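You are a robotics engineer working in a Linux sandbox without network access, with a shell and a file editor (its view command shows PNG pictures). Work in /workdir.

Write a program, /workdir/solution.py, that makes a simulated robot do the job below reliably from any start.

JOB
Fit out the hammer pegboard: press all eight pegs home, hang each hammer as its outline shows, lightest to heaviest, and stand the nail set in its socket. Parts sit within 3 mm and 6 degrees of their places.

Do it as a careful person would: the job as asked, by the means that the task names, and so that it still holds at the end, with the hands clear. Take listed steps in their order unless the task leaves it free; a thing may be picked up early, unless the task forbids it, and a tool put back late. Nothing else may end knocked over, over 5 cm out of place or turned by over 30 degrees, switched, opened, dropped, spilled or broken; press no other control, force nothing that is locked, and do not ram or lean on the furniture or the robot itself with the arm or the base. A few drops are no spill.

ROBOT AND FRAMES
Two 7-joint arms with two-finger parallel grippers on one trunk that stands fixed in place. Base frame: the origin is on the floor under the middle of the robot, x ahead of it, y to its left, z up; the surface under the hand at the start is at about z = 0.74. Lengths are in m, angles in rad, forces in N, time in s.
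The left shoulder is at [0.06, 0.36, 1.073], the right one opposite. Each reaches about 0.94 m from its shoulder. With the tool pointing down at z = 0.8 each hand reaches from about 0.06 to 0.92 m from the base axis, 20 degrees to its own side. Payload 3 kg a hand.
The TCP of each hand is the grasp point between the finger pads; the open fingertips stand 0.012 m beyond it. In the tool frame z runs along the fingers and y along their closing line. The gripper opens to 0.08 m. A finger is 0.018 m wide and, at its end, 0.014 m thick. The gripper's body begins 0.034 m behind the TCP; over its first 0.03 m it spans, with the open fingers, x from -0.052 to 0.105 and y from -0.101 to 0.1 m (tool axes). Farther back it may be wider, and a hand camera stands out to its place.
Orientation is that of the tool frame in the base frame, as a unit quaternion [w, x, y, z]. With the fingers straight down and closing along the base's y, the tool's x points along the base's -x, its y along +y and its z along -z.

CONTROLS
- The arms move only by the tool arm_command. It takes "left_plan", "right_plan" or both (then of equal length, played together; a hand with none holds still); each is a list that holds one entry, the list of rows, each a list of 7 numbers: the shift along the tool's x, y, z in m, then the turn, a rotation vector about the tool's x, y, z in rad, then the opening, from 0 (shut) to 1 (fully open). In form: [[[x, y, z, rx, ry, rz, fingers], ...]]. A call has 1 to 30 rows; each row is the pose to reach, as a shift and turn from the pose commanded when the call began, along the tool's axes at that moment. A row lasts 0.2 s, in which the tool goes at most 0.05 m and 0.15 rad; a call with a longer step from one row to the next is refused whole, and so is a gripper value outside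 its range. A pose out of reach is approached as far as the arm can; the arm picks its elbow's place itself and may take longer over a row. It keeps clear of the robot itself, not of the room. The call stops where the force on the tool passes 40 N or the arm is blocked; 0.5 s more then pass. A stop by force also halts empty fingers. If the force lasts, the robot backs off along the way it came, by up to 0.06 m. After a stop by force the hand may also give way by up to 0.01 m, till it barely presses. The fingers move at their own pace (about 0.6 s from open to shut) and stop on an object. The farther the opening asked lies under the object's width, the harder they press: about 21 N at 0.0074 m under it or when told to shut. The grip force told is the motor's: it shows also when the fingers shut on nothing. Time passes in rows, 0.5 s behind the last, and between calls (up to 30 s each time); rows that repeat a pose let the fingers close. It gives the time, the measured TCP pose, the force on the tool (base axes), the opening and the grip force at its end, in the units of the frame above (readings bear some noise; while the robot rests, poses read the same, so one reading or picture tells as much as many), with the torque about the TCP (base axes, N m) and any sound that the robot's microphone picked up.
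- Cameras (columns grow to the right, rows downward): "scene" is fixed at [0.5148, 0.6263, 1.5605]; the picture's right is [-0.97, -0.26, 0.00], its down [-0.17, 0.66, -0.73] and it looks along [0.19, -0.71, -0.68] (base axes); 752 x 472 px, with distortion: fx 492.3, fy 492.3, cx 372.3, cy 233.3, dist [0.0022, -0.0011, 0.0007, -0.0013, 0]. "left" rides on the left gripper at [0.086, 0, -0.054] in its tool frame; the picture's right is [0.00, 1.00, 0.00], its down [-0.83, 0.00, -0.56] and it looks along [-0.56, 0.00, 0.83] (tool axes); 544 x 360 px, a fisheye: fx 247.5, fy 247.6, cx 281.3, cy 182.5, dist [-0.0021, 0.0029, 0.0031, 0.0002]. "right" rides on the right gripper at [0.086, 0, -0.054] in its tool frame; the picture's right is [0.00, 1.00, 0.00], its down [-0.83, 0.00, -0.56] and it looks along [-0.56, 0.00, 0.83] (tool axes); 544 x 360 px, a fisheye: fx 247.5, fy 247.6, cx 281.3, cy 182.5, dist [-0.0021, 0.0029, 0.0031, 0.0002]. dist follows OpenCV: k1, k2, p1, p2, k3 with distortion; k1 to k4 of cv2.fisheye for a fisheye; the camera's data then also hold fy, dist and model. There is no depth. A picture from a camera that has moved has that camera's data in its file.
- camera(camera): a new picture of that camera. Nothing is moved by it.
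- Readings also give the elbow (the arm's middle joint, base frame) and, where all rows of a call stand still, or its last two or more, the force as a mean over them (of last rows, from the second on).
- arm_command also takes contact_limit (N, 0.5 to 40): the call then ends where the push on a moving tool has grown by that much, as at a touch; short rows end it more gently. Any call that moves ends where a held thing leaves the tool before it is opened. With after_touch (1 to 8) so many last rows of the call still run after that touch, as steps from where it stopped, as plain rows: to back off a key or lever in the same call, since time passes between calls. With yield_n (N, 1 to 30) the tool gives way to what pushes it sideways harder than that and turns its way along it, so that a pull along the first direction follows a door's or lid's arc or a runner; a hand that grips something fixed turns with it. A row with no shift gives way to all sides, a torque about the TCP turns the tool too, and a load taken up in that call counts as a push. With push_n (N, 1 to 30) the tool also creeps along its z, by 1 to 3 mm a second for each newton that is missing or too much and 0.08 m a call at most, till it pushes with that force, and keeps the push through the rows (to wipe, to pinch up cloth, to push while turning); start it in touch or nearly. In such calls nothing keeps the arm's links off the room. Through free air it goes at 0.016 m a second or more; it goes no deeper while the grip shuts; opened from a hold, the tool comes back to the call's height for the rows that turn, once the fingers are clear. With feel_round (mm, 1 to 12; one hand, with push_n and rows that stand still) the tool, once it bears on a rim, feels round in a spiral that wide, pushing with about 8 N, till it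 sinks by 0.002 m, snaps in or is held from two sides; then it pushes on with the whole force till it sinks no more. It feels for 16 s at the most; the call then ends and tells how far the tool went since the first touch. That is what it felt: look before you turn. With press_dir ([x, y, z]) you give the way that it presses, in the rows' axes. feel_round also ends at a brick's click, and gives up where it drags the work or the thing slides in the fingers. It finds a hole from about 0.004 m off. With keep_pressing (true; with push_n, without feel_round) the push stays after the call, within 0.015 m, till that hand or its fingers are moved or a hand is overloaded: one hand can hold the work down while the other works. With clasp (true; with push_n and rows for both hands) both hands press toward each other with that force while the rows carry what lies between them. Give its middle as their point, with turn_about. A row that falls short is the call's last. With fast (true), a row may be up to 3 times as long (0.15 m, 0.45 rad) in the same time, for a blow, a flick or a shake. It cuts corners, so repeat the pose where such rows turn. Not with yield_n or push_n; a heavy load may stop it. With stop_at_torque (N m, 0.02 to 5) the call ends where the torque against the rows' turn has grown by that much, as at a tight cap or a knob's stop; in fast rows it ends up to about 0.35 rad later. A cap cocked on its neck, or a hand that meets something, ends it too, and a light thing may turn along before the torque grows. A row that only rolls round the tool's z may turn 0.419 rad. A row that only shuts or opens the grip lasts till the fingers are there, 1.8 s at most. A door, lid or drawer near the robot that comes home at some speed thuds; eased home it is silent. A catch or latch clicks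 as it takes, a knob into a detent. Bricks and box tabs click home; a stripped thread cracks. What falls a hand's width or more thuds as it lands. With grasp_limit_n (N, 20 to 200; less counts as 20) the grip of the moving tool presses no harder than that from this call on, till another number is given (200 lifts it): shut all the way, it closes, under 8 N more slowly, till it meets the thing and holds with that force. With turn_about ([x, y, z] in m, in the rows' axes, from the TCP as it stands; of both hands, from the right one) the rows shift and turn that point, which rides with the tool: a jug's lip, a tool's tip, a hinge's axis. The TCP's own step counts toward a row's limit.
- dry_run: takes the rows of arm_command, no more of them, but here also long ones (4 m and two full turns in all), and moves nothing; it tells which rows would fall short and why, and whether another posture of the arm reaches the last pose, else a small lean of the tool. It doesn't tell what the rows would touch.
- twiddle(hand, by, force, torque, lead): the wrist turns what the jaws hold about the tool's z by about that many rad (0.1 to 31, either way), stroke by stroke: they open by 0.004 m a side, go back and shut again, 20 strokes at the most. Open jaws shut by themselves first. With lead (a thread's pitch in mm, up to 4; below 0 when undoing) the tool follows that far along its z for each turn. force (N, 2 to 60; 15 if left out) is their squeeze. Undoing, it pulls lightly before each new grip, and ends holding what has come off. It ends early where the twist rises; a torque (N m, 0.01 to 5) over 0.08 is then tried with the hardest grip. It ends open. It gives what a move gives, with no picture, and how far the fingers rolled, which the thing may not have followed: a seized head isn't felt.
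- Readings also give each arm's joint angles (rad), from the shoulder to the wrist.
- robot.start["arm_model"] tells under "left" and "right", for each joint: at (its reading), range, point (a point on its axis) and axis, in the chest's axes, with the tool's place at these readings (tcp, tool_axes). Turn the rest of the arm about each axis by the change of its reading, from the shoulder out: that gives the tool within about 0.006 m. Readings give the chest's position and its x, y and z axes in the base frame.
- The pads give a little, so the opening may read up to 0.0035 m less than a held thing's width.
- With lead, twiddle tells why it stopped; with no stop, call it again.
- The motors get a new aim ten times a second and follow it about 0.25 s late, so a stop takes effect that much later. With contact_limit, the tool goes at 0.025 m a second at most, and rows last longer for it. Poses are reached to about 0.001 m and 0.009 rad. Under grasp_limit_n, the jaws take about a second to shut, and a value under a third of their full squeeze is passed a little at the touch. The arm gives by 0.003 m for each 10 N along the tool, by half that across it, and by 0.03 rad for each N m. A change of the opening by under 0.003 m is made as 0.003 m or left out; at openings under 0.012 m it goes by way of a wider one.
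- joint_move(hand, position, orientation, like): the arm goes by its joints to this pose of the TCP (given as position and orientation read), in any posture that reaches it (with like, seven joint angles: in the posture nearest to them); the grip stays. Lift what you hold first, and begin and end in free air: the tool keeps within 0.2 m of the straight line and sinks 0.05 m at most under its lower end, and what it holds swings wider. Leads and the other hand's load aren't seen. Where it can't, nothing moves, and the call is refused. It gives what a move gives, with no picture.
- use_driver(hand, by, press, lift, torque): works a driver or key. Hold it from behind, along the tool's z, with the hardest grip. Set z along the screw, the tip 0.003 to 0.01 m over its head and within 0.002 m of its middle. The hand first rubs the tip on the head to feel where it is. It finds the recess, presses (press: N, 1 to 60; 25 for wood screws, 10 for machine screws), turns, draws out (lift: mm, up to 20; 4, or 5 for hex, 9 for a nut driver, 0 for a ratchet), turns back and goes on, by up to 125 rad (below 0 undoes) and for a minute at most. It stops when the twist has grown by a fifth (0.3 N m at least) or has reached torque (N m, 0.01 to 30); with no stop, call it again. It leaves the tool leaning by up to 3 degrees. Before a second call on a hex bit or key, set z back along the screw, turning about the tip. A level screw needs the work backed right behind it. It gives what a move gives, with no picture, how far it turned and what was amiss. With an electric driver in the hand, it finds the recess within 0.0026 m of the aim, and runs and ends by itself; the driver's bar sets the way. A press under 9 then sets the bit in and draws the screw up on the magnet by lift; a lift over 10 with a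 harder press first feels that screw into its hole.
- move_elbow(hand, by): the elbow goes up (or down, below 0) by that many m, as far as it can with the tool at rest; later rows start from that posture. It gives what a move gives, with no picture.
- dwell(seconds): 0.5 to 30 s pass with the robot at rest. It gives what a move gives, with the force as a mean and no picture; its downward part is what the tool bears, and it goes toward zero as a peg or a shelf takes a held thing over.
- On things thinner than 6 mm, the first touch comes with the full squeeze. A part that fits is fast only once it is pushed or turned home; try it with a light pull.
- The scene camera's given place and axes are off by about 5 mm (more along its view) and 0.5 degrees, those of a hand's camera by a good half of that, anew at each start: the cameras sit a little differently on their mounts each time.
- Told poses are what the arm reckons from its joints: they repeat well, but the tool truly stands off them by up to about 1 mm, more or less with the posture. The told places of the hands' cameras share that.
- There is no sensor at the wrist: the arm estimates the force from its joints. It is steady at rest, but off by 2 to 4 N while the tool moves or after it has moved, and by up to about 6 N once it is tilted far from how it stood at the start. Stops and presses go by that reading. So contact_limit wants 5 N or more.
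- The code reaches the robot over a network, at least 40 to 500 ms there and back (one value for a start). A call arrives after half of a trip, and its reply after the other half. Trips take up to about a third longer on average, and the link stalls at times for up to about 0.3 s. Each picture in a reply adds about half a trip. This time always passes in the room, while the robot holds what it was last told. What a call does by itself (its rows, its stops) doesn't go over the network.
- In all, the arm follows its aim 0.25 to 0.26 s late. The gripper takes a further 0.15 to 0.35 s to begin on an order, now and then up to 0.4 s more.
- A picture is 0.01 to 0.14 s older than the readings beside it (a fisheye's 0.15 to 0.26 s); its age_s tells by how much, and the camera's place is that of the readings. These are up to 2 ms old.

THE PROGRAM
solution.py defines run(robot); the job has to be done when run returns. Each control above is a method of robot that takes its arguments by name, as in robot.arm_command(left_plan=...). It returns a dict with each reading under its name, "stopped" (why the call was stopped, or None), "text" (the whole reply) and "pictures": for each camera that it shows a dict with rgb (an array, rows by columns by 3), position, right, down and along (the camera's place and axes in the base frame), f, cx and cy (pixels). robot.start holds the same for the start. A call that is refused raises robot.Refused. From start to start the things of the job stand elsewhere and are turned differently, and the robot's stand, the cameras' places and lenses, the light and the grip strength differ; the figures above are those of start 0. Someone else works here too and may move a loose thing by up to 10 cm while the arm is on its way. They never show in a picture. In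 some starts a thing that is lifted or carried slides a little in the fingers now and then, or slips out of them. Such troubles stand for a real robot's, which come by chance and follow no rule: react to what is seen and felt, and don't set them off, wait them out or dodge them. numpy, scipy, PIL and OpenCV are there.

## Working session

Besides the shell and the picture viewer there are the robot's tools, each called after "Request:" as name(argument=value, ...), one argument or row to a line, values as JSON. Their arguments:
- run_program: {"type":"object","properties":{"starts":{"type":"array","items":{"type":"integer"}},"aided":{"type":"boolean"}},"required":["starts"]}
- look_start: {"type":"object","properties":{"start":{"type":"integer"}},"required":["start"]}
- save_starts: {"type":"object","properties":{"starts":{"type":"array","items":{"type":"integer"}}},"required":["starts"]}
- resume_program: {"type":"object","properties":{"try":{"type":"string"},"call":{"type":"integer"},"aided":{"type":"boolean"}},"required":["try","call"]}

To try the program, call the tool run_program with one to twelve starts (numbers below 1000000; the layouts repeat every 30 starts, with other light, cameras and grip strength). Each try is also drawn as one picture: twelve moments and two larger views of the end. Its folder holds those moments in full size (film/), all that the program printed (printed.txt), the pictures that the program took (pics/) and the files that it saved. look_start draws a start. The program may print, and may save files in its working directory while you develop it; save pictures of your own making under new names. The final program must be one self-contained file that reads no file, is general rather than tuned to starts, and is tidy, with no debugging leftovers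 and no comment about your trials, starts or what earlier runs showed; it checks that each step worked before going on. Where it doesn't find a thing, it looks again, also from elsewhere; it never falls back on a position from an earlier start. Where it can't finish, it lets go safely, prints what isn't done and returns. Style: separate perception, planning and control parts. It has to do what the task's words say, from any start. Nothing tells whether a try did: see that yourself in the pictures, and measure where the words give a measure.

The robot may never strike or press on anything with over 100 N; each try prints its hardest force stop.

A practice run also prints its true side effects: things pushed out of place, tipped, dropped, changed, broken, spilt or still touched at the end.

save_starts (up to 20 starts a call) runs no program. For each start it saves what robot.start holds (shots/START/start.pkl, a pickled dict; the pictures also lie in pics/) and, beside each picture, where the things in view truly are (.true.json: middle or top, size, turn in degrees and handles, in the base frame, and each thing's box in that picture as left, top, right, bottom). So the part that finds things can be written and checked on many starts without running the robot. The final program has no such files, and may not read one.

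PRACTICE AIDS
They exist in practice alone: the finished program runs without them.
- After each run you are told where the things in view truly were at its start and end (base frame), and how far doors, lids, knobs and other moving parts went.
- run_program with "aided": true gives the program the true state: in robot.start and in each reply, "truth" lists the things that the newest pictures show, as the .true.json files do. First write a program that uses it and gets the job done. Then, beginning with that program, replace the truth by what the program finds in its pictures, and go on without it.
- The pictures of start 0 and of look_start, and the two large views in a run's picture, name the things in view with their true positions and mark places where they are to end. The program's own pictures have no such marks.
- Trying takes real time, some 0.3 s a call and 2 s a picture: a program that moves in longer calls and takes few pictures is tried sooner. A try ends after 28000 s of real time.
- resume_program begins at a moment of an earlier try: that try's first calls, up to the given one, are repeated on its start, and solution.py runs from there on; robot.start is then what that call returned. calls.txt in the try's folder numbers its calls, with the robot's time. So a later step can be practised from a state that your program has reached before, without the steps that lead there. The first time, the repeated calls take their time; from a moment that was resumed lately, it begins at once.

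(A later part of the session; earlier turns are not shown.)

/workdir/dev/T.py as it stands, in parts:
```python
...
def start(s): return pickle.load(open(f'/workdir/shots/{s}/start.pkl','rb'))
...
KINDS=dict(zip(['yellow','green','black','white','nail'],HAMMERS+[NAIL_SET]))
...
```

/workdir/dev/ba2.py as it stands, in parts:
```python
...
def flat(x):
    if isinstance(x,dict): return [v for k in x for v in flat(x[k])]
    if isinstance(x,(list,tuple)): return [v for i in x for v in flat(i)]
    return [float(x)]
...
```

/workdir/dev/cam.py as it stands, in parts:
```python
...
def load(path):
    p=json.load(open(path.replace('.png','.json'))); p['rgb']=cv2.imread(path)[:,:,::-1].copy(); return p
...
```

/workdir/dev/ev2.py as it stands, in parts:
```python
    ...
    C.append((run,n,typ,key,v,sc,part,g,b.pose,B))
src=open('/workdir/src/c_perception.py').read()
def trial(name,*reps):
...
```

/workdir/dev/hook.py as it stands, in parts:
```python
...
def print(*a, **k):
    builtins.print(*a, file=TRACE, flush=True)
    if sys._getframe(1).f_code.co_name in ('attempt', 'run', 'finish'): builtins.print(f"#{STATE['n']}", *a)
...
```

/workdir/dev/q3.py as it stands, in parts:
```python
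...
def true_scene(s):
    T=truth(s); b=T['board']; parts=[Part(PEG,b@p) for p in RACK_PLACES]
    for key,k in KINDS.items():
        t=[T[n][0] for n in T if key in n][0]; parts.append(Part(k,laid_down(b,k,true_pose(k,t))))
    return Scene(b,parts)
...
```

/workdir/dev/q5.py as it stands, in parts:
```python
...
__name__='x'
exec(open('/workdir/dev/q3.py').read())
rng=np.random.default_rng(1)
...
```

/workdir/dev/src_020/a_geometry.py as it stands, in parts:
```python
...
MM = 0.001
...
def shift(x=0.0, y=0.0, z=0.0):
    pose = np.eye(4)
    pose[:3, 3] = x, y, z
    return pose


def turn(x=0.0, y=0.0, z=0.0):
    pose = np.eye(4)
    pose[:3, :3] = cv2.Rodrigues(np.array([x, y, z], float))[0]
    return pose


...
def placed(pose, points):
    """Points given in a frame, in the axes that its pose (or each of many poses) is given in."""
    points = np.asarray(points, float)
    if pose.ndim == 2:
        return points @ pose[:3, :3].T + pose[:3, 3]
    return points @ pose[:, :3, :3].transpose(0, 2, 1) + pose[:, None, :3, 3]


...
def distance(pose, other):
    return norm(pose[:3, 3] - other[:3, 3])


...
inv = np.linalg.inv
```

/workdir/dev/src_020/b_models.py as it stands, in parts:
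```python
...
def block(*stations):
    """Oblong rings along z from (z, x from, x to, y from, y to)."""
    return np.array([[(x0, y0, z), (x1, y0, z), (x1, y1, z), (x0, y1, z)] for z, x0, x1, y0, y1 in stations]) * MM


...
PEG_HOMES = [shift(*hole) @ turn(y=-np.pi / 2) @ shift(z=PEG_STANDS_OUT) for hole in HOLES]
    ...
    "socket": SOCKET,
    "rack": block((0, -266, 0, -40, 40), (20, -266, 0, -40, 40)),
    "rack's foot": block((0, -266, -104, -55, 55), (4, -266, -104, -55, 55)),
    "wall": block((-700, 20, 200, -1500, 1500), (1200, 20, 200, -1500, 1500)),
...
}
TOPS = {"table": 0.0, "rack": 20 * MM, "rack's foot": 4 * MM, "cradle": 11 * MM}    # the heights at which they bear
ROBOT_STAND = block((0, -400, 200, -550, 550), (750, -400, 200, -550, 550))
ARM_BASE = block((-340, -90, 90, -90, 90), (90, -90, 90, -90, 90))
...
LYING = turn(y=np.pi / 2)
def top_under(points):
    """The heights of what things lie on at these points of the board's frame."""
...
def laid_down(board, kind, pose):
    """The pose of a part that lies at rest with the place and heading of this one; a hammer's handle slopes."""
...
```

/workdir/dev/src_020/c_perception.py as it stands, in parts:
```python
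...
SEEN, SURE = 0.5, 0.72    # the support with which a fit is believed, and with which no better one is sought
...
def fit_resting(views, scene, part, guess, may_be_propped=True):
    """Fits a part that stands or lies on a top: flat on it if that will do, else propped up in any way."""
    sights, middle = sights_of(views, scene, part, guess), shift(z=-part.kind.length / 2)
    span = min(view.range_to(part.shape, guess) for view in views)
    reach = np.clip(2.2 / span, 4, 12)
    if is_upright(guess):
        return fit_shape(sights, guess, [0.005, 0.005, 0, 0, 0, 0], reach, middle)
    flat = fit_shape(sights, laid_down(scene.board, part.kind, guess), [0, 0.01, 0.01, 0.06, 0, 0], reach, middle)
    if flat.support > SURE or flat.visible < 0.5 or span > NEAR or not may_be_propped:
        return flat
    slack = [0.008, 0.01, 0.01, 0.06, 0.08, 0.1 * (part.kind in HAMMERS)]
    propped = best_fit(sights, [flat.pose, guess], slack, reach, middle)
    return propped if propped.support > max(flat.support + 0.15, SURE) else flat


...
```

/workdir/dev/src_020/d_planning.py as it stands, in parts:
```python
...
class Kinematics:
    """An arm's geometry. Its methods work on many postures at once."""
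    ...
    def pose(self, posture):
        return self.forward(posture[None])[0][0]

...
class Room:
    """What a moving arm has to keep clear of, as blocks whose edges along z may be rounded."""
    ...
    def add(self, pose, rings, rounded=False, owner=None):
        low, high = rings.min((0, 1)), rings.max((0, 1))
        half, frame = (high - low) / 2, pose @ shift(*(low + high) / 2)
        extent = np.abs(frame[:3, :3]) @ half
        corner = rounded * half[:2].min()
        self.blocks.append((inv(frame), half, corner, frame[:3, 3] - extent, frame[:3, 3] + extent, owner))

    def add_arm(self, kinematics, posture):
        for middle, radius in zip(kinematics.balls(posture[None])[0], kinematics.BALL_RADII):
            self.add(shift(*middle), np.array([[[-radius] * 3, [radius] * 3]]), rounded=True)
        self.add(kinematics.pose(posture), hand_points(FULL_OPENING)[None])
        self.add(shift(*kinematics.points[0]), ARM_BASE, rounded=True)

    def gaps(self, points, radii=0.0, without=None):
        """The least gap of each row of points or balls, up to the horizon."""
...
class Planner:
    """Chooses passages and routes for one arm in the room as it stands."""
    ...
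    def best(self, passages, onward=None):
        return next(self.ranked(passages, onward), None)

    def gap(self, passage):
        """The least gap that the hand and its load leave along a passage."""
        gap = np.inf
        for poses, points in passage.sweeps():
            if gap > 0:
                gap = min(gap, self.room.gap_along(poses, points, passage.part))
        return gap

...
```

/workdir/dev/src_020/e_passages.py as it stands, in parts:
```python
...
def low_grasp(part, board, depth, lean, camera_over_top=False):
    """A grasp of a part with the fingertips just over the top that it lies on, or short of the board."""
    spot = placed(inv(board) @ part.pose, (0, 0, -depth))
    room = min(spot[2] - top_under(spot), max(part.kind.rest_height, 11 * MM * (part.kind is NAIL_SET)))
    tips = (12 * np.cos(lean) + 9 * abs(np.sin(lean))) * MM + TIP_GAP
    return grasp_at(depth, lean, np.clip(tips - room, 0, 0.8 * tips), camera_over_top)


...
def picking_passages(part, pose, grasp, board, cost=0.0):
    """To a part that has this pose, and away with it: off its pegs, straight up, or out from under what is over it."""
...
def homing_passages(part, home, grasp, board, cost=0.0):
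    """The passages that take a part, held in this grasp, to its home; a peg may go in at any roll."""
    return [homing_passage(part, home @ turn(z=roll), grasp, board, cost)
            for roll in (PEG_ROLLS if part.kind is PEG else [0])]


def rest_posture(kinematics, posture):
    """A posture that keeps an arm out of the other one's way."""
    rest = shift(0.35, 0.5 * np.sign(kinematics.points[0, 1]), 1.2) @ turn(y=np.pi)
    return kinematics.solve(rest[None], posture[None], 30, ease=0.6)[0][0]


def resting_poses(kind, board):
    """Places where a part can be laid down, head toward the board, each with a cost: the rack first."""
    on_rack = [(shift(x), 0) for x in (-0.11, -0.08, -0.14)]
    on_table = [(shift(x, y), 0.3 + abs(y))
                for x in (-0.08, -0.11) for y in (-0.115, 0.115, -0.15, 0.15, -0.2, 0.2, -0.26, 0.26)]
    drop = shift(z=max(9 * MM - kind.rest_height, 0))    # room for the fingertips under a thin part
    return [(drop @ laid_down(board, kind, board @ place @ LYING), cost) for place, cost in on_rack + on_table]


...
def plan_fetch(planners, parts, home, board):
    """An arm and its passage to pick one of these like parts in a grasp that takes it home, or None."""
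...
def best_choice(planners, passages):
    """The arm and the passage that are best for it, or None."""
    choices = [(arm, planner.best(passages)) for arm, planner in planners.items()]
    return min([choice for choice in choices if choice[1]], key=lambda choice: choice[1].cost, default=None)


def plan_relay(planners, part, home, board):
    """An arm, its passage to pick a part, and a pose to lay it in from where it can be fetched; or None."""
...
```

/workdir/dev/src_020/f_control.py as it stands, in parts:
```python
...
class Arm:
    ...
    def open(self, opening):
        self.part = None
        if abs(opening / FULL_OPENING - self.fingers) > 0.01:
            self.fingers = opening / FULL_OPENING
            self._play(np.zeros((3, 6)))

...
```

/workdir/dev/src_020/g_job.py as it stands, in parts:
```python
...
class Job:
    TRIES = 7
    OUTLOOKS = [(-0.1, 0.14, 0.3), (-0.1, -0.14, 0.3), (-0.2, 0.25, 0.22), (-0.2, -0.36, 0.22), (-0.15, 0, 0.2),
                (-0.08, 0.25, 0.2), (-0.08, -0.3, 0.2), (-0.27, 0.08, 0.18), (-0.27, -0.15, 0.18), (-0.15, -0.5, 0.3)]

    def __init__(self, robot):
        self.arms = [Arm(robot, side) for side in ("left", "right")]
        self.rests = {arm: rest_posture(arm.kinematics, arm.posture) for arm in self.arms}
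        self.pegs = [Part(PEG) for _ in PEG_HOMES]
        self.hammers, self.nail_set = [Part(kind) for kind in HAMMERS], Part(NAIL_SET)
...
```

View /workdir/view/a.png

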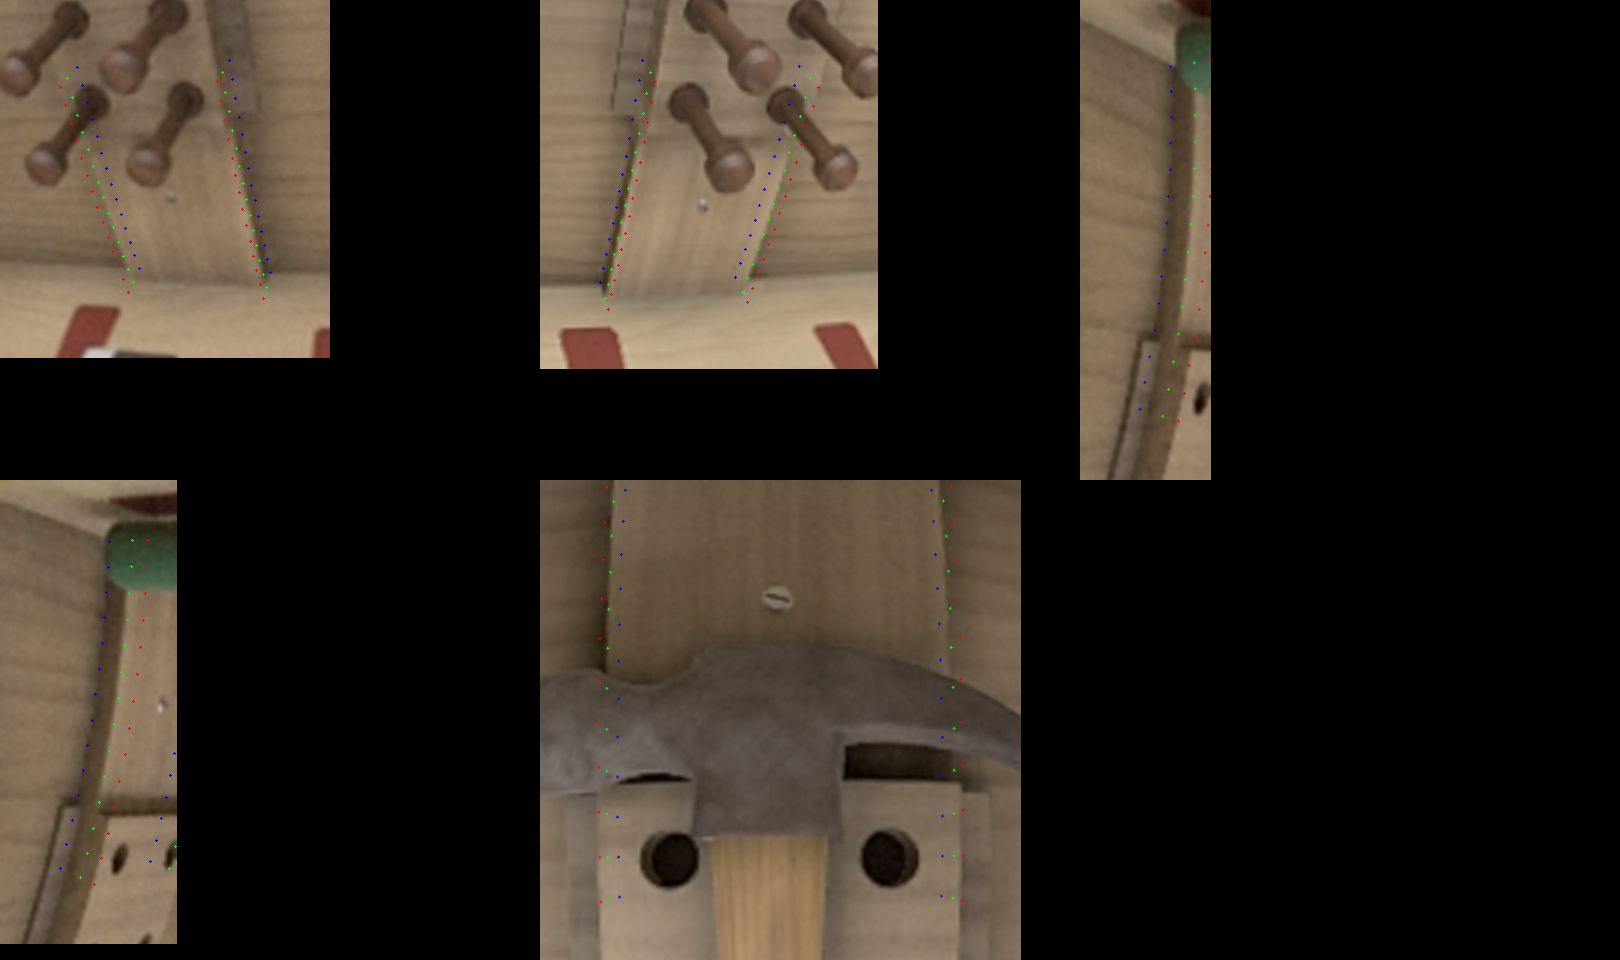

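```bash
cd /workdir && cat dev/x_drop.py; cat dev/q3.py; cat dev/resume.py dev/mkx.sh; cat runs/021_start6/printed.txt | head -30; ls runs/021_start6
```

```text
def run(robot):
    STATE['truth'] = robot.start.get('truth'); spy = Spy(robot)
    job = Job(spy); job.find_board(); job.find_parts()
    rng = np.random.default_rng(int(abs(robot.start['left_position'][0]) * 1e4))
    def drop(parts, home):
        arm = job.take(parts, home); part = arm.part
        passage = job.planner(arm).best(homing_passages(part, home, arm.grasp, job.scene.board))
        job.park(job.other(arm))
        stops = job.planner(arm, other_parked=False).route(passage.posture, arm.points())
        k = rng.integers(1, len(stops) + 2)
        if distance(arm.pose, arm.kinematics.pose(stops[0])) > 0.01: arm.leave(arm.kinematics.pose(stops[0]))
        for stop in stops[1:k]: arm.swing(stop)
        if k > len(stops): arm.glide(passage.poses[1])
        where = inv(job.scene.board) @ arm.pose @ inv(arm.grasp)
        arm.open(0.07); spy.dwell(seconds=4)
        builtins.print('drop', part.kind.badge, k, len(stops), (where[:3, 3] * 1000).round(), 'axis', where[:3, 2].round(1))
        part.home = home
        arm.trail = []
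    order = [([p], p.kind.home) for p in job.tools]
    for k, home in enumerate(PEG_HOMES):
        try: drop([p for p in job.pegs if p.home is None], home)
        except Setback as e: builtins.print('setback', e)
    for parts, home in order:
        try: drop(parts, home)
        except Setback as e: builtins.print('setback', e)
    for arm in job.arms: job.park(arm)
    for o in job.OUTLOOKS[:2]: job.look_at(*o)
    builtins.print('board', job.scene.board[:3, 3])
    pickle.dump((robot.start, LOG), open('log.pkl', 'wb'))
exec(open('/workdir/dev/T.py').read())
def true_scene(s):
    T=truth(s); b=T['board']; parts=[Part(PEG,b@p) for p in RACK_PLACES]
    for key,k in KINDS.items():
        t=[T[n][0] for n in T if key in n][0]; parts.append(Part(k,laid_down(b,k,true_pose(k,t))))
    return Scene(b,parts)
def sim(s):
    S=start(s); K={h:Kinematics(S['arm_model'][h],S['chest position']) for h in('left','right')}
    Q={h:np.array(S[h+'_joint angles']) for h in K}
    PK={h:K[h].solve((shift(0.35,0.5*(1 if h=='left' else -1),1.2)@turn(y=np.pi))[None],Q[h][None],30,0.6)[0][0] for h in K}
    sc=true_scene(s); o=f'{s}:'; t0=time.time(); Q=dict(PK)
    def planners():
        P={}
        for h in K:
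            r=Room(sc); g='left' if h=='right' else 'right'; r.add_arm(K[g],PK[g]); P[h]=Planner(K[h],Q[h],r)
        return P
    def go(h,p,load=None):
        g='left' if h=='right' else 'right'
        bad=''
        if norm(Q[g]-PK[g])>0.01:
            if planners()[g].route(PK[g],hand_points(0.04)) is None: bad+='!park'
            Q[g]=PK[g]
        pts=hand_points(p.opening)
        if load: pts=np.vstack([pts,placed(inv(p.grasp),load.kind.skin)])
        r=planners()[h].route(p.posture,pts)
        if r is None: bad+='!route'; pickle.dump((s,h,Q[h],p.posture,pts,sc.board,[(x.kind.badge,x.pose,x.done) for x in sc.parts]),open(f'/tmp/route{s}_{int(time.time())%1000}.pkl','wb')); print(h,Q[h].round(2),p.posture.round(2))
        q=p.posture[None]
        for T in p.poses: q=K[h].solve(T[None],q,6)[0]
        Q[h]=q[0]; return bad
    def finish(h,pick,home):
        part=pick.part; bad=go(h,pick); part.pose=None
        p=planners()[h].best(homing_passages(part,home,pick.grasp,sc.board))
        if not p: return 'NOHOME'
        bad+=go(h,p,part); part.pose=sc.board@home; part.home=home; part.done=True
        return f'{h[0]}{pick.cost:.1f}/{p.cost:.1f}{bad}'+('' if part.kind is PEG else f' g{planners()[h].gap(p)*1000:.1f}')
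    for home in PEG_HOMES[::-1 if sc.board[1,3]>0 else 1]:
        pl=plan_fetch(planners(),[p for p in sc.parts if p.kind is PEG and p.home is None],home,sc.board)
        o+=' '+(finish(*pl,home) if pl else 'NONE')
    for part in sc.parts[8:]:
        home=part.kind.home; o+=f' | {part.kind.badge}'
        pl=plan_fetch(planners(),[part],home,sc.board)
        if not pl:
            r=plan_relay(planners(),part,home,sc.board)
            for _ in range(2):
                if r or pl: break
                d=best_choice(planners(),dragging_passages(part,sc.board))
                if not d: break
                bad=go(*d); new=d[1].poses[-1]@inv(d[1].grasp); o+=f' DRAG {d[0][0]}{distance(new,part.pose)*1000:.0f}{bad}'; part.pose=new
                pl=plan_fetch(planners(),[part],home,sc.board); r=not pl and plan_relay(planners(),part,home,sc.board)
            if not r and not pl: o+=' NORELAY'; continue
        if not pl:
            h,pick,rest=r; bad=go(h,pick); part.pose=None
            p=planners()[h].best([laying_passage(part,rest,pick.grasp,sc.board)]); bad+=go(h,p,part); part.pose=rest
            o+=f' relay {h[0]}{pick.cost:.1f}{bad} {((inv(sc.board)@rest)[:2,3]*1000).round()}'
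            pl=plan_fetch(planners(),[part],home,sc.board)
        o+=' '+(finish(*pl,home) if pl else 'NONE')
    return o+f' {time.time()-t0:.0f}s'
if __name__=='__main__':
    from multiprocessing import Pool
    with Pool(2) as P:
        for o in P.imap(sim,[int(a) for a in sys.argv[1:]]): print(o,flush=True)

# ---------------- resume support ----------------
import glob
def true_part_pose(kind, t, board):
    P = kind.shape.points; c = (P.min(0) + P.max(0)) / 2
    if t['tilt'] < 45: return shift(*t['centre']) @ turn(z=np.radians(t['yaw'] + 90) * (kind is not PEG)) @ shift(*-c)
    return shift(*t['centre']) @ turn(z=np.radians(t['yaw'] + 90)) @ LYING @ turn(y=np.radians(t['tilt'] - 90)) @ shift(*-c)
def resumed_job(robot, run_name, call):
    S, L = pickle.load(open(glob.glob(f'/workdir/runs/{run_name}/log.pkl')[0], 'rb'))
    spy = Spy(robot); now = robot.start; spy.start = S
    job = Job(spy)
    pegs = np.array([t['centre'] for t in S['truth'] if 'peg' in t['name'] and 'board' not in t['name']])
    board = shift(pegs[:, 0].min() + 0.248, (pegs[:, 1].min() + pegs[:, 1].max()) / 2, 0.74); job.set_board(board)
    for arm in job.arms:
        arm._note(now); arm.aim = arm.pose; arm.fingers = min(arm.opening / FULL_OPENING, 1)
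    known = {}
    for rep in [S] + [r for _, _, r in L[:call]]:
        for t in rep.get('truth') or []:
            known[t['name']] = t
            if 'peg' in t['name'] and t['tilt'] > 80 and t['centre'][0] > board[0, 3] - 0.03:
                known[int(np.argmin(abs(HOLES[:, 1] + board[1, 3] - t['centre'][1])))] = t
    for k, peg in enumerate(job.pegs):
        if k in known: peg.home, peg.done, peg.pose = PEG_HOMES[k], True, board @ PEG_HOMES[k]
    for part in job.tools:
        t = next(t for n, t in known.items() if isinstance(n, str) and {'red': 'nail set'}.get(part.kind.badge, part.kind.badge) in n)
        part.pose = true_part_pose(part.kind, t, board)
        if t['tilt'] < 45: part.home, part.done = part.kind.home, True
    STATE['n'] = 0
    return job, spy
def finish(robot, S):
    pickle.dump((S, LOG), open('log.pkl', 'wb')); print('calls', STATE['n'], 't', STATE['t'], 'cpu', time.process_time())
def camera_passage(target, yaw, pitch, span, over, opening=FULL_OPENING):
    along = turn(z=yaw) @ turn(y=pitch)      # x axis: the view
    tilt = np.arctan2(0.56, 0.83)
    tool = along @ turn(y=np.pi / 2) @ turn(z=np.pi * over) @ turn(y=tilt)
    tool[:3, 3] = target - span * along[:3, 0] - tool[:3, :3] @ CAMERA_PLACE
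    return Passage([tool], opening)
#!/bin/sh
cd /workdir; cat src/[a-z]_*.py dev/hook.py dev/resume.py dev/$1 > solution.py; python3 -m py_compile solution.py
drop walnut 5 5 [-142.  220.  268.] axis [-1. -0.  0.]
drop walnut 2 5 [-223.   57.  196.] axis [-0.5 -0.4  0.8]
drop walnut 3 5 [-178.   57.  218.] axis [-0.8 -0.5  0.4]
drop walnut 3 5 [-179.   12.  215.] axis [-0.8 -0.4  0.4]
drop walnut 4 5 [-151.  -25.  241.] axis [-0.9 -0.2  0.2]
drop walnut 4 4 [-142.  -78.  267.] axis [-1. -0.  0.]
drop walnut 3 5 [-148.  -79.  214.] axis [-0.8  0.6  0.2]
drop walnut 3 5 [-148.  -81.  211.] axis [-0.8  0.6  0.2]
drop yellow 6 5 [-94. 199. 300.] axis [ 0. -0.  1.]
drop green 5 4 [-97.  86. 309.] axis [0. 0. 1.]
setback the fingers met something on their way
setback the fingers met something on their way
drop red 2 6 [-155. -338.  145.] axis [ 0.5  0.7 -0.4]
board [ 0.9 -0.   0.7]
calls.txt
film
film.png
log.pkl
pics
printed.txt
solution.py
trace.txt
```

```bash
cd /workdir && python3 - <<'E'
import re
def sub(f,a,b):
    s=open(f).read(); assert s.count(a)==1,(f,a,s.count(a)); open(f,'w').write(s.replace(a,b))
sub('src/b_models.py','''    "rack": block((0, -266, 0, -40, 40), (20, -266, 0, -40, 40)),
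''','''    "rack": block((0, -266, -104, -40, 40), (20, -266, -104, -40, 40)),
    "rack's tie": block((0, -104, 0, -40, 40), (12, -104, 0, -40, 40)),
''')
sub('src/b_models.py','''TOPS = {"table": 0.0, "rack": 20 * MM, "rack's foot": 4 * MM, "cradle": 11 * MM}    # the heights at which they bear
''','''# The heights at which things lie on the furniture.
TOPS = {"table": 0.0, "rack": 20 * MM, "rack's tie": 12 * MM, "rack's foot": 4 * MM, "cradle": 11 * MM}
''')
sub('src/d_planning.py' if 'def resting_poses' in open('src/d_planning.py').read() else 'src/e_passages.py','for x in (-0.11, -0.08, -0.14)]','for x in (-0.11, -0.1, -0.14)]')
sub('src/c_perception.py','''    """Fits a part that stands or lies on a top: flat on it if that will do, else propped up in any way."""''','''    """Fits a part that stands or lies on a top: flat on it if that will do, else propped up in any way.

    Any roll about its long axis is left out of the pose, since the hand takes it level.
    """''')
sub('src/c_perception.py','''    return propped if propped.support > max(flat.support + 0.15, SURE) else flat
''','''    if propped.support < max(flat.support + 0.15, SURE):
        return flat
    return replace(propped, pose=propped.pose @ turn(z=np.arctan(propped.pose[2, 1] / propped.pose[2, 0])))
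''')
sub('src/g_job.py','TRIES = 7','TRIES = 10')
E
python3 - <<'E'
import pickle,glob,numpy as np
np.set_printoptions(precision=0,suppress=True)
for r in sorted(glob.glob('/workdir/runs/021*')):
    S,L=pickle.load(open(r+'/log.pkl','rb'))
    pegs=np.array([t['centre'] for t in S['truth'] if 'peg' in t['name'] and 'board' not in t['name']]); b=np.array([pegs[:,0].min()+0.248,(pegs[:,1].min()+pegs[:,1].max())/2,0.74])
    print(r,b*1000)
    T=[x[2]['truth'] for x in L if x[0]=='camera'][-2:]
    seen=set()
    for tt in T:
      for t in tt:
        c=tuple(np.round((t['centre']-b)*1000).astype(int))
        if c in seen or not any(k in t['name'] for k in('peg','hammer','nail set')) or 'board' in t['name']: continue
        seen.add(c); print('  ',t['name'][:28],np.array(c),t['yaw'],t['tilt'], {k:v for k,v in t.items() if k not in('name','centre','yaw','tilt','box','size','boxes')} if len(seen)==1 else '')
E
```

```text
/workdir/runs/021_start21 [870. -15. 740.]
   yellow tack hammer [-203 -137    9] -106.0 90 {'foot_top_z': [0.737, 0.76]}
   green curved claw hammer [-139  -39   30] -85.0 93 
   black straight claw hammer [-52 -77 124] -90.0 21 
   white cross peen hammer [-189   -6   34] -87.0 88 
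   nail set [-138 -456    5] -71.0 89 
   hammer peg [-248   24   42] -70.0 0 
   hammer peg [-181  150    9] -34.0 90 
   hammer peg [-126   74    9] -99.0 90 
   hammer peg [-756  170 -685] 45.0 90 
   hammer peg [-15  89   9] -15.0 90 
   hammer peg [-211  180    9] 45.0 90 
   hammer peg [-197   53   19] -178.0 66 
   hammer peg [-156 -123    9] -133.0 90 
/workdir/runs/021_start27 [870. -15. 740.]
   yellow tack hammer [-207 -135    8] -110.0 90 {'foot_top_z': [0.739, 0.758]}
   green curved claw hammer [-201 -290   11] -91.0 90 
   black straight claw hammer [-172  114   24] -96.0 96 
   white cross peen hammer [-215  137   13] -76.0 89 
   nail set [-186 -369   16] -90.0 90 
   hammer peg [-201  118    9] 115.0 90 
   hammer peg [-156  107    9] 180.0 90 
   hammer peg [-162   66   10] -3.0 86 
   hammer peg [-141   89   15] 27.0 75 
   hammer peg [-164   24   42] -91.0 0 
   hammer peg [-181 -121    9] 83.0 90 
   hammer peg [-32 100   9] -10.0 90 
   hammer peg [ -51 -130    9] 124.0 90 
/workdir/runs/021_start6 [870. -15. 740.]
   yellow tack hammer [-131  252   21] -1.0 96 {'foot_top_z': [0.737, 0.784]}
   green curved claw hammer [-84 -41  22] -22.0 85 
   black straight claw hammer [-179  303   12] -84.0 90 
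   white cross peen hammer [-162  128   13] -100.0 89 
   nail set [-145 -303    5] -54.0 89 
   hammer peg [-252   69    9] 82.0 90 
   hammer peg [-24 193   9] 29.0 90 
   hammer peg [-293   89    9] -87.0 90 
   hammer peg [-173  217    9] -131.0 90 
   hammer peg [-135   -5   29] 173.0 90 
   hammer peg [-215  101    9] 92.0 90 
   hammer peg [-201 -196    9] 51.0 90 
   hammer peg [-230  -73    9] -68.0 90 
/workdir/runs/021_start8 [870. -15. 740.]
   yellow tack hammer [-205 -143    9] -81.0 90 {'foot_top_z': [0.737, 0.76]}
   green curved claw hammer [ -73 -117   40] 135.0 77 
   black straight claw hammer [-186  265   12] -89.0 90 
   white cross peen hammer [-225   98   24] -110.0 89 
   nail set [-118 -279    5] -96.0 89 
   hammer peg [-486  248 -731] 5.0 90 
   hammer peg [-86 160   9] 50.0 90 
   hammer peg [-186   78   11] -24.0 85 
   hammer peg [-237   91    9] 136.0 90 
   hammer peg [-169   19   44] -78.0 13 
   hammer peg [-290   64    9] 172.0 90 
   hammer peg [ -66 -160    9] 156.0 90 
   hammer peg [-200 -110    9] 68.0 90 
```

```bash
cd /workdir && export OMP_NUM_THREADS=1 && cat > dev/z2.py <<'E'
# offline: random lying poses of a dropped part; which plan exists?
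src=open('/workdir/dev/q3.py').read().split('def sim')[0]; exec(src)
def setup(s,key,rng):
    S=start(s); K={h:Kinematics(S['arm_model'][h],S['chest position']) for h in('left','right')}
    PK={h:rest_posture(K[h],np.array(S[h+'_joint angles'])) for h in K}
    sc=true_scene(s); b=sc.board
    n=rng.integers(0,8) if key=='peg' else 8
    order=list(rng.permutation(8))
    for k in range(n): p=sc.parts[order[k]]; p.home=PEG_HOMES[k]; p.pose=b@p.home; p.done=True
    if key=='peg': part=sc.parts[order[n]]; home=PEG_HOMES[n]
    else:
        i=list(KINDS).index(key); part=sc.parts[8+i]; home=part.kind.home
        for p in sc.parts[8:8+i]: p.home=p.kind.home; p.pose=b@p.home; p.done=True
    part.pose=None; room=Room(sc); kind=part.kind
    while True:
        y=rng.uniform(-0.25,0.25) if key=='peg' else rng.uniform(-0.42,-0.15) if key=='nail' else home[1,3]+rng.uniform(-0.15,0.15)
        pose=laid_down(b,kind,b@shift(rng.uniform(-0.3,-0.005),y)@turn(z=rng.uniform(-np.pi,np.pi))@LYING@shift(z=kind.balance))
        pts=placed(pose,kind.skin); loc=placed(inv(b),pts)
        if room.gaps(pts[None])[0]>0 and np.ptp(top_under(loc))<0.005: break
    part.pose=pose
    def planners():
        P={}
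        for h in K:
            r=Room(sc); g='left' if h=='right' else 'right'; r.add_arm(K[g],PK[g]); P[h]=Planner(K[h],PK[h],r)
        return P
    return sc,part,home,planners
def sim(a):
    key,seed=a; rng=np.random.default_rng(seed); s=seed%30
    sc,part,home,planners=setup(s,key,rng); b=sc.board; t0=time.time()
    loc=inv(b)@part.pose; c=placed(loc,(0,0,-part.kind.balance))
    o=f'{key} {seed} ({c[0]*1000:.0f},{c[1]*1000:.0f}) {np.degrees(np.arctan2(loc[1,2],loc[0,2])):.0f}:'
    for _ in range(4):
        if plan_fetch(planners(),[part],home,b): o+=' fetch'; break
        if plan_relay(planners(),part,home,b): o+=' relay'; break
        d=None
        for name in ('dragging_passages','raking_passages'):
            d=name in globals() and best_choice(planners(),globals()[name](part,b))
            if d: break
        if not d: o+=' NONE'; break
        new=d[1].poses[-1]@inv(d[1].grasp); o+=f' {name[:4]}{distance(new,part.pose)*1000:.0f}'; part.pose=new
    else: o+=' NONE'
    return o+f' {time.time()-t0:.0f}s'
if __name__=='__main__':
    from multiprocessing import Pool
    with Pool(2) as P: R=P.map(sim,[(sys.argv[1],k) for k in range(int(sys.argv[2]))],1)
    from collections import Counter
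    print(Counter(' '.join(w.rstrip('0123456789') for w in r.split(':')[1].split()[:-1]) for r in R))
    print('\n'.join(r for r in R if 'NONE' in r))
E
time python3 dev/z2.py peg 120; time python3 dev/z2.py nail 60
```

```text
Counter({'NONE': 83, 'drag NONE': 18, 'fetch': 15, 'drag drag NONE': 4})
peg 0 (-299,158) 129: NONE 3s
peg 1 (-292,25) 91: NONE 3s
peg 2 (-219,-222) 57: NONE 2s
peg 3 (-173,8) 31: drag70 NONE 7s
peg 4 (-43,-163) 16: NONE 2s
peg 5 (-187,-223) -33: drag50 NONE 6s
peg 6 (-99,-85) -136: NONE 4s
peg 7 (-42,-100) -178: NONE 2s
peg 8 (-159,-197) -93: NONE 4s
peg 9 (-171,-237) -5: drag50 NONE 7s
peg 10 (-147,235) -64: NONE 4s
peg 11 (-279,214) -133: NONE 4s
peg 12 (-47,198) -179: NONE 2s
peg 13 (-216,242) 113: drag50 NONE 7s
peg 15 (-165,-77) 171: NONE 3s
peg 16 (-277,41) 83: NONE 2s
peg 17 (-105,79) 5: NONE 2s
peg 18 (-293,224) 86: NONE 2s
peg 19 (-166,89) 126: NONE 4s
peg 21 (-175,240) -140: NONE 4s
peg 22 (-285,168) 20: NONE 3s
peg 24 (-152,151) -105: drag70 NONE 6s
peg 25 (-196,208) 103: drag30 NONE 9s
peg 26 (-201,174) 146: NONE 2s
peg 27 (-211,204) -52: drag30 NONE 6s
peg 28 (-143,225) 103: drag30 NONE 7s
peg 29 (-184,-240) -43: drag50 NONE 6s
peg 32 (-60,-20) 166: NONE 2s
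peg 33 (-77,-70) 16: NONE 2s
peg 34 (-67,-8) 137: NONE 2s
peg 35 (-300,-202) -17: NONE 3s
peg 36 (-113,210) -172: NONE 3s
peg 37 (-294,-85) 123: NONE 3s
peg 38 (-288,216) 121: NONE 3s
peg 39 (-234,-135) -7: NONE 2s
peg 41 (-173,-81) 34: NONE 2s
peg 42 (-12,-203) 94: NONE 2s
peg 43 (-78,-138) -85: NONE 2s
peg 44 (-252,179) -58: NONE 4s
peg 45 (-70,5) 107: NONE 1s
peg 46 (-114,-208) 99: NONE 3s
peg 47 (-241,-90) 129: NONE 3s
peg 48 (-126,182) 10: drag70 drag30 NONE 9s
peg 50 (-281,73) 20: NONE 3s
peg 51 (-62,-142) 84: NONE 2s
peg 52 (-183,234) -174: drag50 NONE 6s
peg 53 (-92,198) -151: NONE 2s
peg 54 (-238,222) 59: NONE 3s
peg 55 (-209,-238) 32: NONE 3s
peg 56 (-137,-86) -35: NONE 3s
peg 57 (-65,-77) 165: NONE 2s
peg 58 (-210,-180) -130: NONE 4s
peg 59 (-269,236) 156: drag70 drag70 NONE 7s
peg 60 (-138,182) 169: drag30 NONE 7s
peg 61 (-243,224) 67: NONE 4s
peg 62 (-294,164) -103: NONE 3s
peg 63 (-205,-82) 2: NONE 3s
peg 64 (-177,-233) 20: drag30 NONE 5s
peg 65 (-287,-111) -128: NONE 2s
peg 67 (-31,-206) -100: NONE 1s
peg 68 (-262,96) 9: NONE 2s
peg 70 (-250,-78) -162: NONE 3s
peg 71 (-151,224) -20: drag50 NONE 7s
peg 72 (-131,-95) -161: NONE 2s
peg 73 (-166,-198) 87: NONE 3s
peg 74 (-14,124) 100: NONE 2s
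peg 75 (-53,84) 174: NONE 2s
peg 76 (-209,-211) 22: NONE 3s
peg 78 (-49,87) -91: NONE 2s
peg 79 (-263,-206) -8: NONE 3s
peg 80 (-252,-210) -4: NONE 3s
peg 81 (-163,2) -145: NONE 3s
peg 83 (-38,-126) -33: NONE 2s
peg 84 (-52,-109) -102: NONE 2s
peg 85 (-227,-227) -76: NONE 3s
peg 86 (-261,230) -35: NONE 3s
peg 87 (-286,-248) -149: drag70 drag30 NONE 9s
peg 88 (-249,-189) -67: NONE 3s
peg 89 (-29,-124) -126: NONE 1s
peg 90 (-263,98) 72: NONE 2s
peg 91 (-216,202) 141: drag70 drag30 NONE 9s
peg 92 (-299,-232) 49: NONE 3s
peg 93 (-24,176) -95: NONE 2s
peg 95 (-58,-68) 20: NONE 2s
peg 96 (-32,231) -96: NONE 1s
peg 97 (-250,221) -33: NONE 3s
peg 99 (-209,-127) -39: drag30 NONE 6s
peg 100 (-114,-108) 29: NONE 3s
peg 101 (-193,185) 170: drag50 NONE 8s
peg 102 (-198,-195) 101: NONE 4s
peg 104 (-43,162) 95: NONE 3s
peg 105 (-119,89) 2: NONE 3s
peg 106 (-204,-181) -111: NONE 4s
peg 107 (-177,-212) 176: drag50 NONE 6s
peg 109 (-168,-183) 51: drag30 NONE 7s
peg 110 (-280,188) 73: NONE 3s
peg 111 (-227,234) -109: NONE 4s
peg 112 (-154,-212) 118: NONE 3s
peg 113 (-218,-176) 81: drag30 NONE 8s
peg 114 (-172,73) 5: NONE 3s
peg 115 (-41,-114) -177: NONE 2s
peg 116 (-152,-94) -66: NONE 4s
peg 117 (-94,-99) -39: NONE 2s
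peg 118 (-118,-185) -86: NONE 4s
peg 119 (-242,190) 62: NONE 3s
Counter({'fetch': 33, 'NONE': 17, 'relay': 4, 'drag fetch': 3, 'drag drag fetch': 2, 'drag relay': 1})
nail 1 (-56,-306) -33: NONE 1s
nail 2 (-85,-258) -112: NONE 1s
nail 13 (-21,-399) 41: NONE 1s
nail 16 (-42,-414) 127: NONE 2s
nail 17 (-83,-255) -174: NONE 1s
nail 21 (-17,-390) 63: NONE 1s
nail 23 (-48,-244) -107: NONE 2s
nail 27 (-67,-169) -176: NONE 1s
nail 28 (-203,-406) 135: NONE 2s
nail 34 (-67,-289) 137: NONE 2s
nail 39 (-67,-264) -126: NONE 1s
nail 42 (-12,-395) 94: NONE 1s
nail 43 (-78,-359) -85: NONE 2s
nail 45 (-70,-282) 107: NONE 1s
nail 51 (-62,-361) 84: NONE 2s
nail 54 (-90,-292) -128: NONE 2s
nail 58 (-20,-347) -28: NONE 2s
real	3m19.863s
user	6m33.174s
sys	0m1.395s

real	0m34.921s
user	1m7.222s
sys	0m0.316s
```

```bash
cd /workdir && export OMP_NUM_THREADS=1 && cat > dev/z3.py <<'E'
exec(open('/workdir/dev/z2.py').read().split("if __name__")[0])
for seed in (0,2,3,5,8,10,19,21,27,29):
    rng=np.random.default_rng(seed); sc,part,home,planners=setup(seed%30,'peg',rng); b=sc.board; P=planners()
    loc=inv(b)@part.pose; c=placed(loc,(0,0,-part.kind.balance)); print(seed,(c*1000).round(),round(np.degrees(np.arctan2(loc[1,2],loc[0,2]))), 'hole',round(home[1,3]*1000))
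    for depth,lean,over in [(22,-0.9,0),(22,-0.4,1),(22,-0.5,1),(22,-0.7,0),(22,-0.5,0),(22,0,0),(22,0,1),(32,0,0),(32,0,1)]:
        g=low_grasp(part,b,depth*MM,lean,bool(over)); o=f'   {depth} {lean} {over} off {g[0,3]*1000:.1f}'
        picks=picking_passages(part,part.pose,g,b); hs=homing_passages(part,home,g,b)
        o+=f' pickgap {P["left"].gap(picks[0])*1000:.1f} homegap {max(P["left"].gap(h) for h in hs)*1000:.1f}'
        for h in P: o+=f' {h[0]}: pick {int(bool(P[h].best(picks)))} home {int(bool(P[h].best(hs)))}'
        print(o)
E
python3 dev/z3.py 2>&1 | head -70
```

```text
0 [-299.  158.    9.] 129 hole -154
   22 -0.9 0 off -8.0 pickgap 2.2 homegap -0.9 l: pick 1 home 0 r: pick 1 home 0
   22 -0.4 1 off -8.1 pickgap 5.5 homegap -5.6 l: pick 1 home 0 r: pick 1 home 0
   22 -0.5 1 off -8.3 pickgap 5.5 homegap 0.9 l: pick 1 home 0 r: pick 1 home 0
   22 -0.7 0 off -8.5 pickgap 5.5 homegap -2.2 l: pick 1 home 0 r: pick 1 home 0
   22 -0.5 0 off -8.3 pickgap 5.5 homegap -23.4 l: pick 1 home 0 r: pick 1 home 0
   22 0 0 off -5.5 pickgap 5.5 homegap -70.0 l: pick 1 home 0 r: pick 1 home 0
   22 0 1 off -5.5 pickgap 5.5 homegap -10.8 l: pick 1 home 0 r: pick 1 home 0
   32 0 0 off -5.5 pickgap 5.5 homegap -70.0 l: pick 1 home 0 r: pick 1 home 0
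   32 0 1 off -5.5 pickgap 5.5 homegap -10.5 l: pick 1 home 0 r: pick 1 home 0
2 [-219. -222.    9.] 57 hole -154
   22 -0.9 0 off -8.0 pickgap -6.4 homegap -0.9 l: pick 0 home 0 r: pick 0 home 0
   22 -0.4 1 off -8.1 pickgap 5.5 homegap -5.6 l: pick 0 home 0 r: pick 1 home 0
   22 -0.5 1 off -8.3 pickgap 2.4 homegap 0.9 l: pick 0 home 0 r: pick 1 home 0
   22 -0.7 0 off -8.5 pickgap 3.1 homegap -2.2 l: pick 0 home 0 r: pick 0 home 0
   22 -0.5 0 off -8.3 pickgap 5.5 homegap -23.4 l: pick 0 home 0 r: pick 1 home 0
   22 0 0 off -5.5 pickgap 5.5 homegap -70.0 l: pick 0 home 0 r: pick 1 home 0
   22 0 1 off -5.5 pickgap 5.5 homegap -10.8 l: pick 0 home 0 r: pick 1 home 0
   32 0 0 off -5.5 pickgap 5.5 homegap -70.0 l: pick 0 home 0 r: pick 1 home 0
   32 0 1 off -5.5 pickgap 5.5 homegap -10.5 l: pick 0 home 0 r: pick 1 home 0
3 [-173.    8.   29.] 31 hole -154
   22 -0.9 0 off -8.0 pickgap -21.9 homegap -0.9 l: pick 0 home 0 r: pick 0 home 0
   22 -0.4 1 off -8.1 pickgap -4.6 homegap -5.6 l: pick 0 home 0 r: pick 0 home 0
   22 -0.5 1 off -8.3 pickgap -4.1 homegap 0.9 l: pick 0 home 0 r: pick 0 home 0
   22 -0.7 0 off -8.5 pickgap -11.0 homegap -2.2 l: pick 0 home 0 r: pick 0 home 0
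   22 -0.5 0 off -8.3 pickgap -4.4 homegap -23.4 l: pick 0 home 0 r: pick 0 home 0
   22 0 0 off -5.5 pickgap 3.9 homegap -70.0 l: pick 1 home 0 r: pick 1 home 0
   22 0 1 off -5.5 pickgap 5.5 homegap -10.8 l: pick 1 home 0 r: pick 1 home 0
   32 0 0 off -5.5 pickgap 3.5 homegap -70.0 l: pick 1 home 0 r: pick 1 home 0
   32 0 1 off -5.5 pickgap 5.5 homegap -10.5 l: pick 1 home 0 r: pick 1 home 0
5 [-187. -223.    9.] -33 hole -78
   22 -0.9 0 off -8.0 pickgap -15.0 homegap 9.0 l: pick 0 home 1 r: pick 0 home 1
   22 -0.4 1 off -8.1 pickgap -8.1 homegap -5.6 l: pick 0 home 0 r: pick 0 home 0
   22 -0.5 1 off -8.3 pickgap -8.6 homegap 0.9 l: pick 0 home 0 r: pick 0 home 0
   22 -0.7 0 off -8.5 pickgap -15.7 homegap -2.2 l: pick 0 home 0 r: pick 0 home 0
   22 -0.5 0 off -8.3 pickgap -8.6 homegap -23.4 l: pick 0 home 0 r: pick 0 home 0
   22 0 0 off -5.5 pickgap -8.3 homegap -70.0 l: pick 0 home 0 r: pick 0 home 0
   22 0 1 off -5.5 pickgap -8.3 homegap -10.8 l: pick 0 home 0 r: pick 0 home 0
   32 0 0 off -5.5 pickgap -5.2 homegap -70.0 l: pick 0 home 0 r: pick 0 home 0
   32 0 1 off -5.5 pickgap -5.2 homegap -10.5 l: pick 0 home 0 r: pick 0 home 0
8 [-159. -197.    9.] -93 hole -78
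   22 -0.9 0 off -8.0 pickgap -9.8 homegap 9.0 l: pick 0 home 1 r: pick 0 home 1
   22 -0.4 1 off -8.1 pickgap 5.5 homegap -5.6 l: pick 0 home 0 r: pick 1 home 0
   22 -0.5 1 off -8.3 pickgap 5.5 homegap 0.9 l: pick 0 home 0 r: pick 1 home 0
   22 -0.7 0 off -8.5 pickgap -1.1 homegap -2.2 l: pick 0 home 0 r: pick 0 home 0
   22 -0.5 0 off -8.3 pickgap 5.5 homegap -23.4 l: pick 0 home 0 r: pick 1 home 0
   22 0 0 off -5.5 pickgap 5.5 homegap -70.0 l: pick 0 home 0 r: pick 1 home 0
   22 0 1 off -5.5 pickgap 5.5 homegap -10.8 l: pick 0 home 0 r: pick 1 home 0
   32 0 0 off -5.5 pickgap 5.5 homegap -70.0 l: pick 0 home 0 r: pick 1 home 0
   32 0 1 off -5.5 pickgap 5.5 homegap -10.5 l: pick 0 home 0 r: pick 1 home 0
10 [-147.  235.    9.] -64 hole -154
   22 -0.9 0 off -8.0 pickgap -14.8 homegap -0.9 l: pick 0 home 0 r: pick 0 home 0
   22 -0.4 1 off -8.1 pickgap -10.9 homegap -5.6 l: pick 0 home 0 r: pick 0 home 0
   22 -0.5 1 off -8.3 pickgap -14.8 homegap 0.9 l: pick 0 home 0 r: pick 0 home 0
   22 -0.7 0 off -8.5 pickgap -10.9 homegap -2.2 l: pick 0 home 0 r: pick 0 home 0
   22 -0.5 0 off -8.3 pickgap 1.2 homegap -23.4 l: pick 0 home 0 r: pick 0 home 0
   22 0 0 off -5.5 pickgap 5.5 homegap -70.0 l: pick 1 home 0 r: pick 0 home 0
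   22 0 1 off -5.5 pickgap 5.5 homegap -10.8 l: pick 1 home 0 r: pick 0 home 0
   32 0 0 off -5.5 pickgap 5.5 homegap -70.0 l: pick 1 home 0 r: pick 0 home 0
   32 0 1 off -5.5 pickgap 5.5 homegap -10.5 l: pick 1 home 0 r: pick 0 home 0
19 [-166.   89.    9.] 126 hole -29
   22 -0.9 0 off -8.0 pickgap -9.9 homegap 6.4 l: pick 0 home 1 r: pick 0 home 1
   22 -0.4 1 off -8.1 pickgap 3.2 homegap -5.6 l: pick 1 home 0 r: pick 1 home 0
   22 -0.5 1 off -8.3 pickgap 2.4 homegap 0.9 l: pick 1 home 0 r: pick 1 home 0
   22 -0.7 0 off -8.5 pickgap -3.5 homegap -2.2 l: pick 0 home 0 r: pick 0 home 0
   22 -0.5 0 off -8.3 pickgap 2.4 homegap -23.4 l: pick 1 home 0 r: pick 1 home 0
   22 0 0 off -5.5 pickgap -2.5 homegap -70.0 l: pick 0 home 0 r: pick 0 home 0
   22 0 1 off -5.5 pickgap 5.3 homegap -10.8 l: pick 1 home 0 r: pick 1 home 0
   32 0 0 off -5.5 pickgap -2.5 homegap -70.0 l: pick 0 home 0 r: pick 0 home 0
   32 0 1 off -5.5 pickgap 5.5 homegap -10.5 l: pick 1 home 0 r: pick 1 home 0
```

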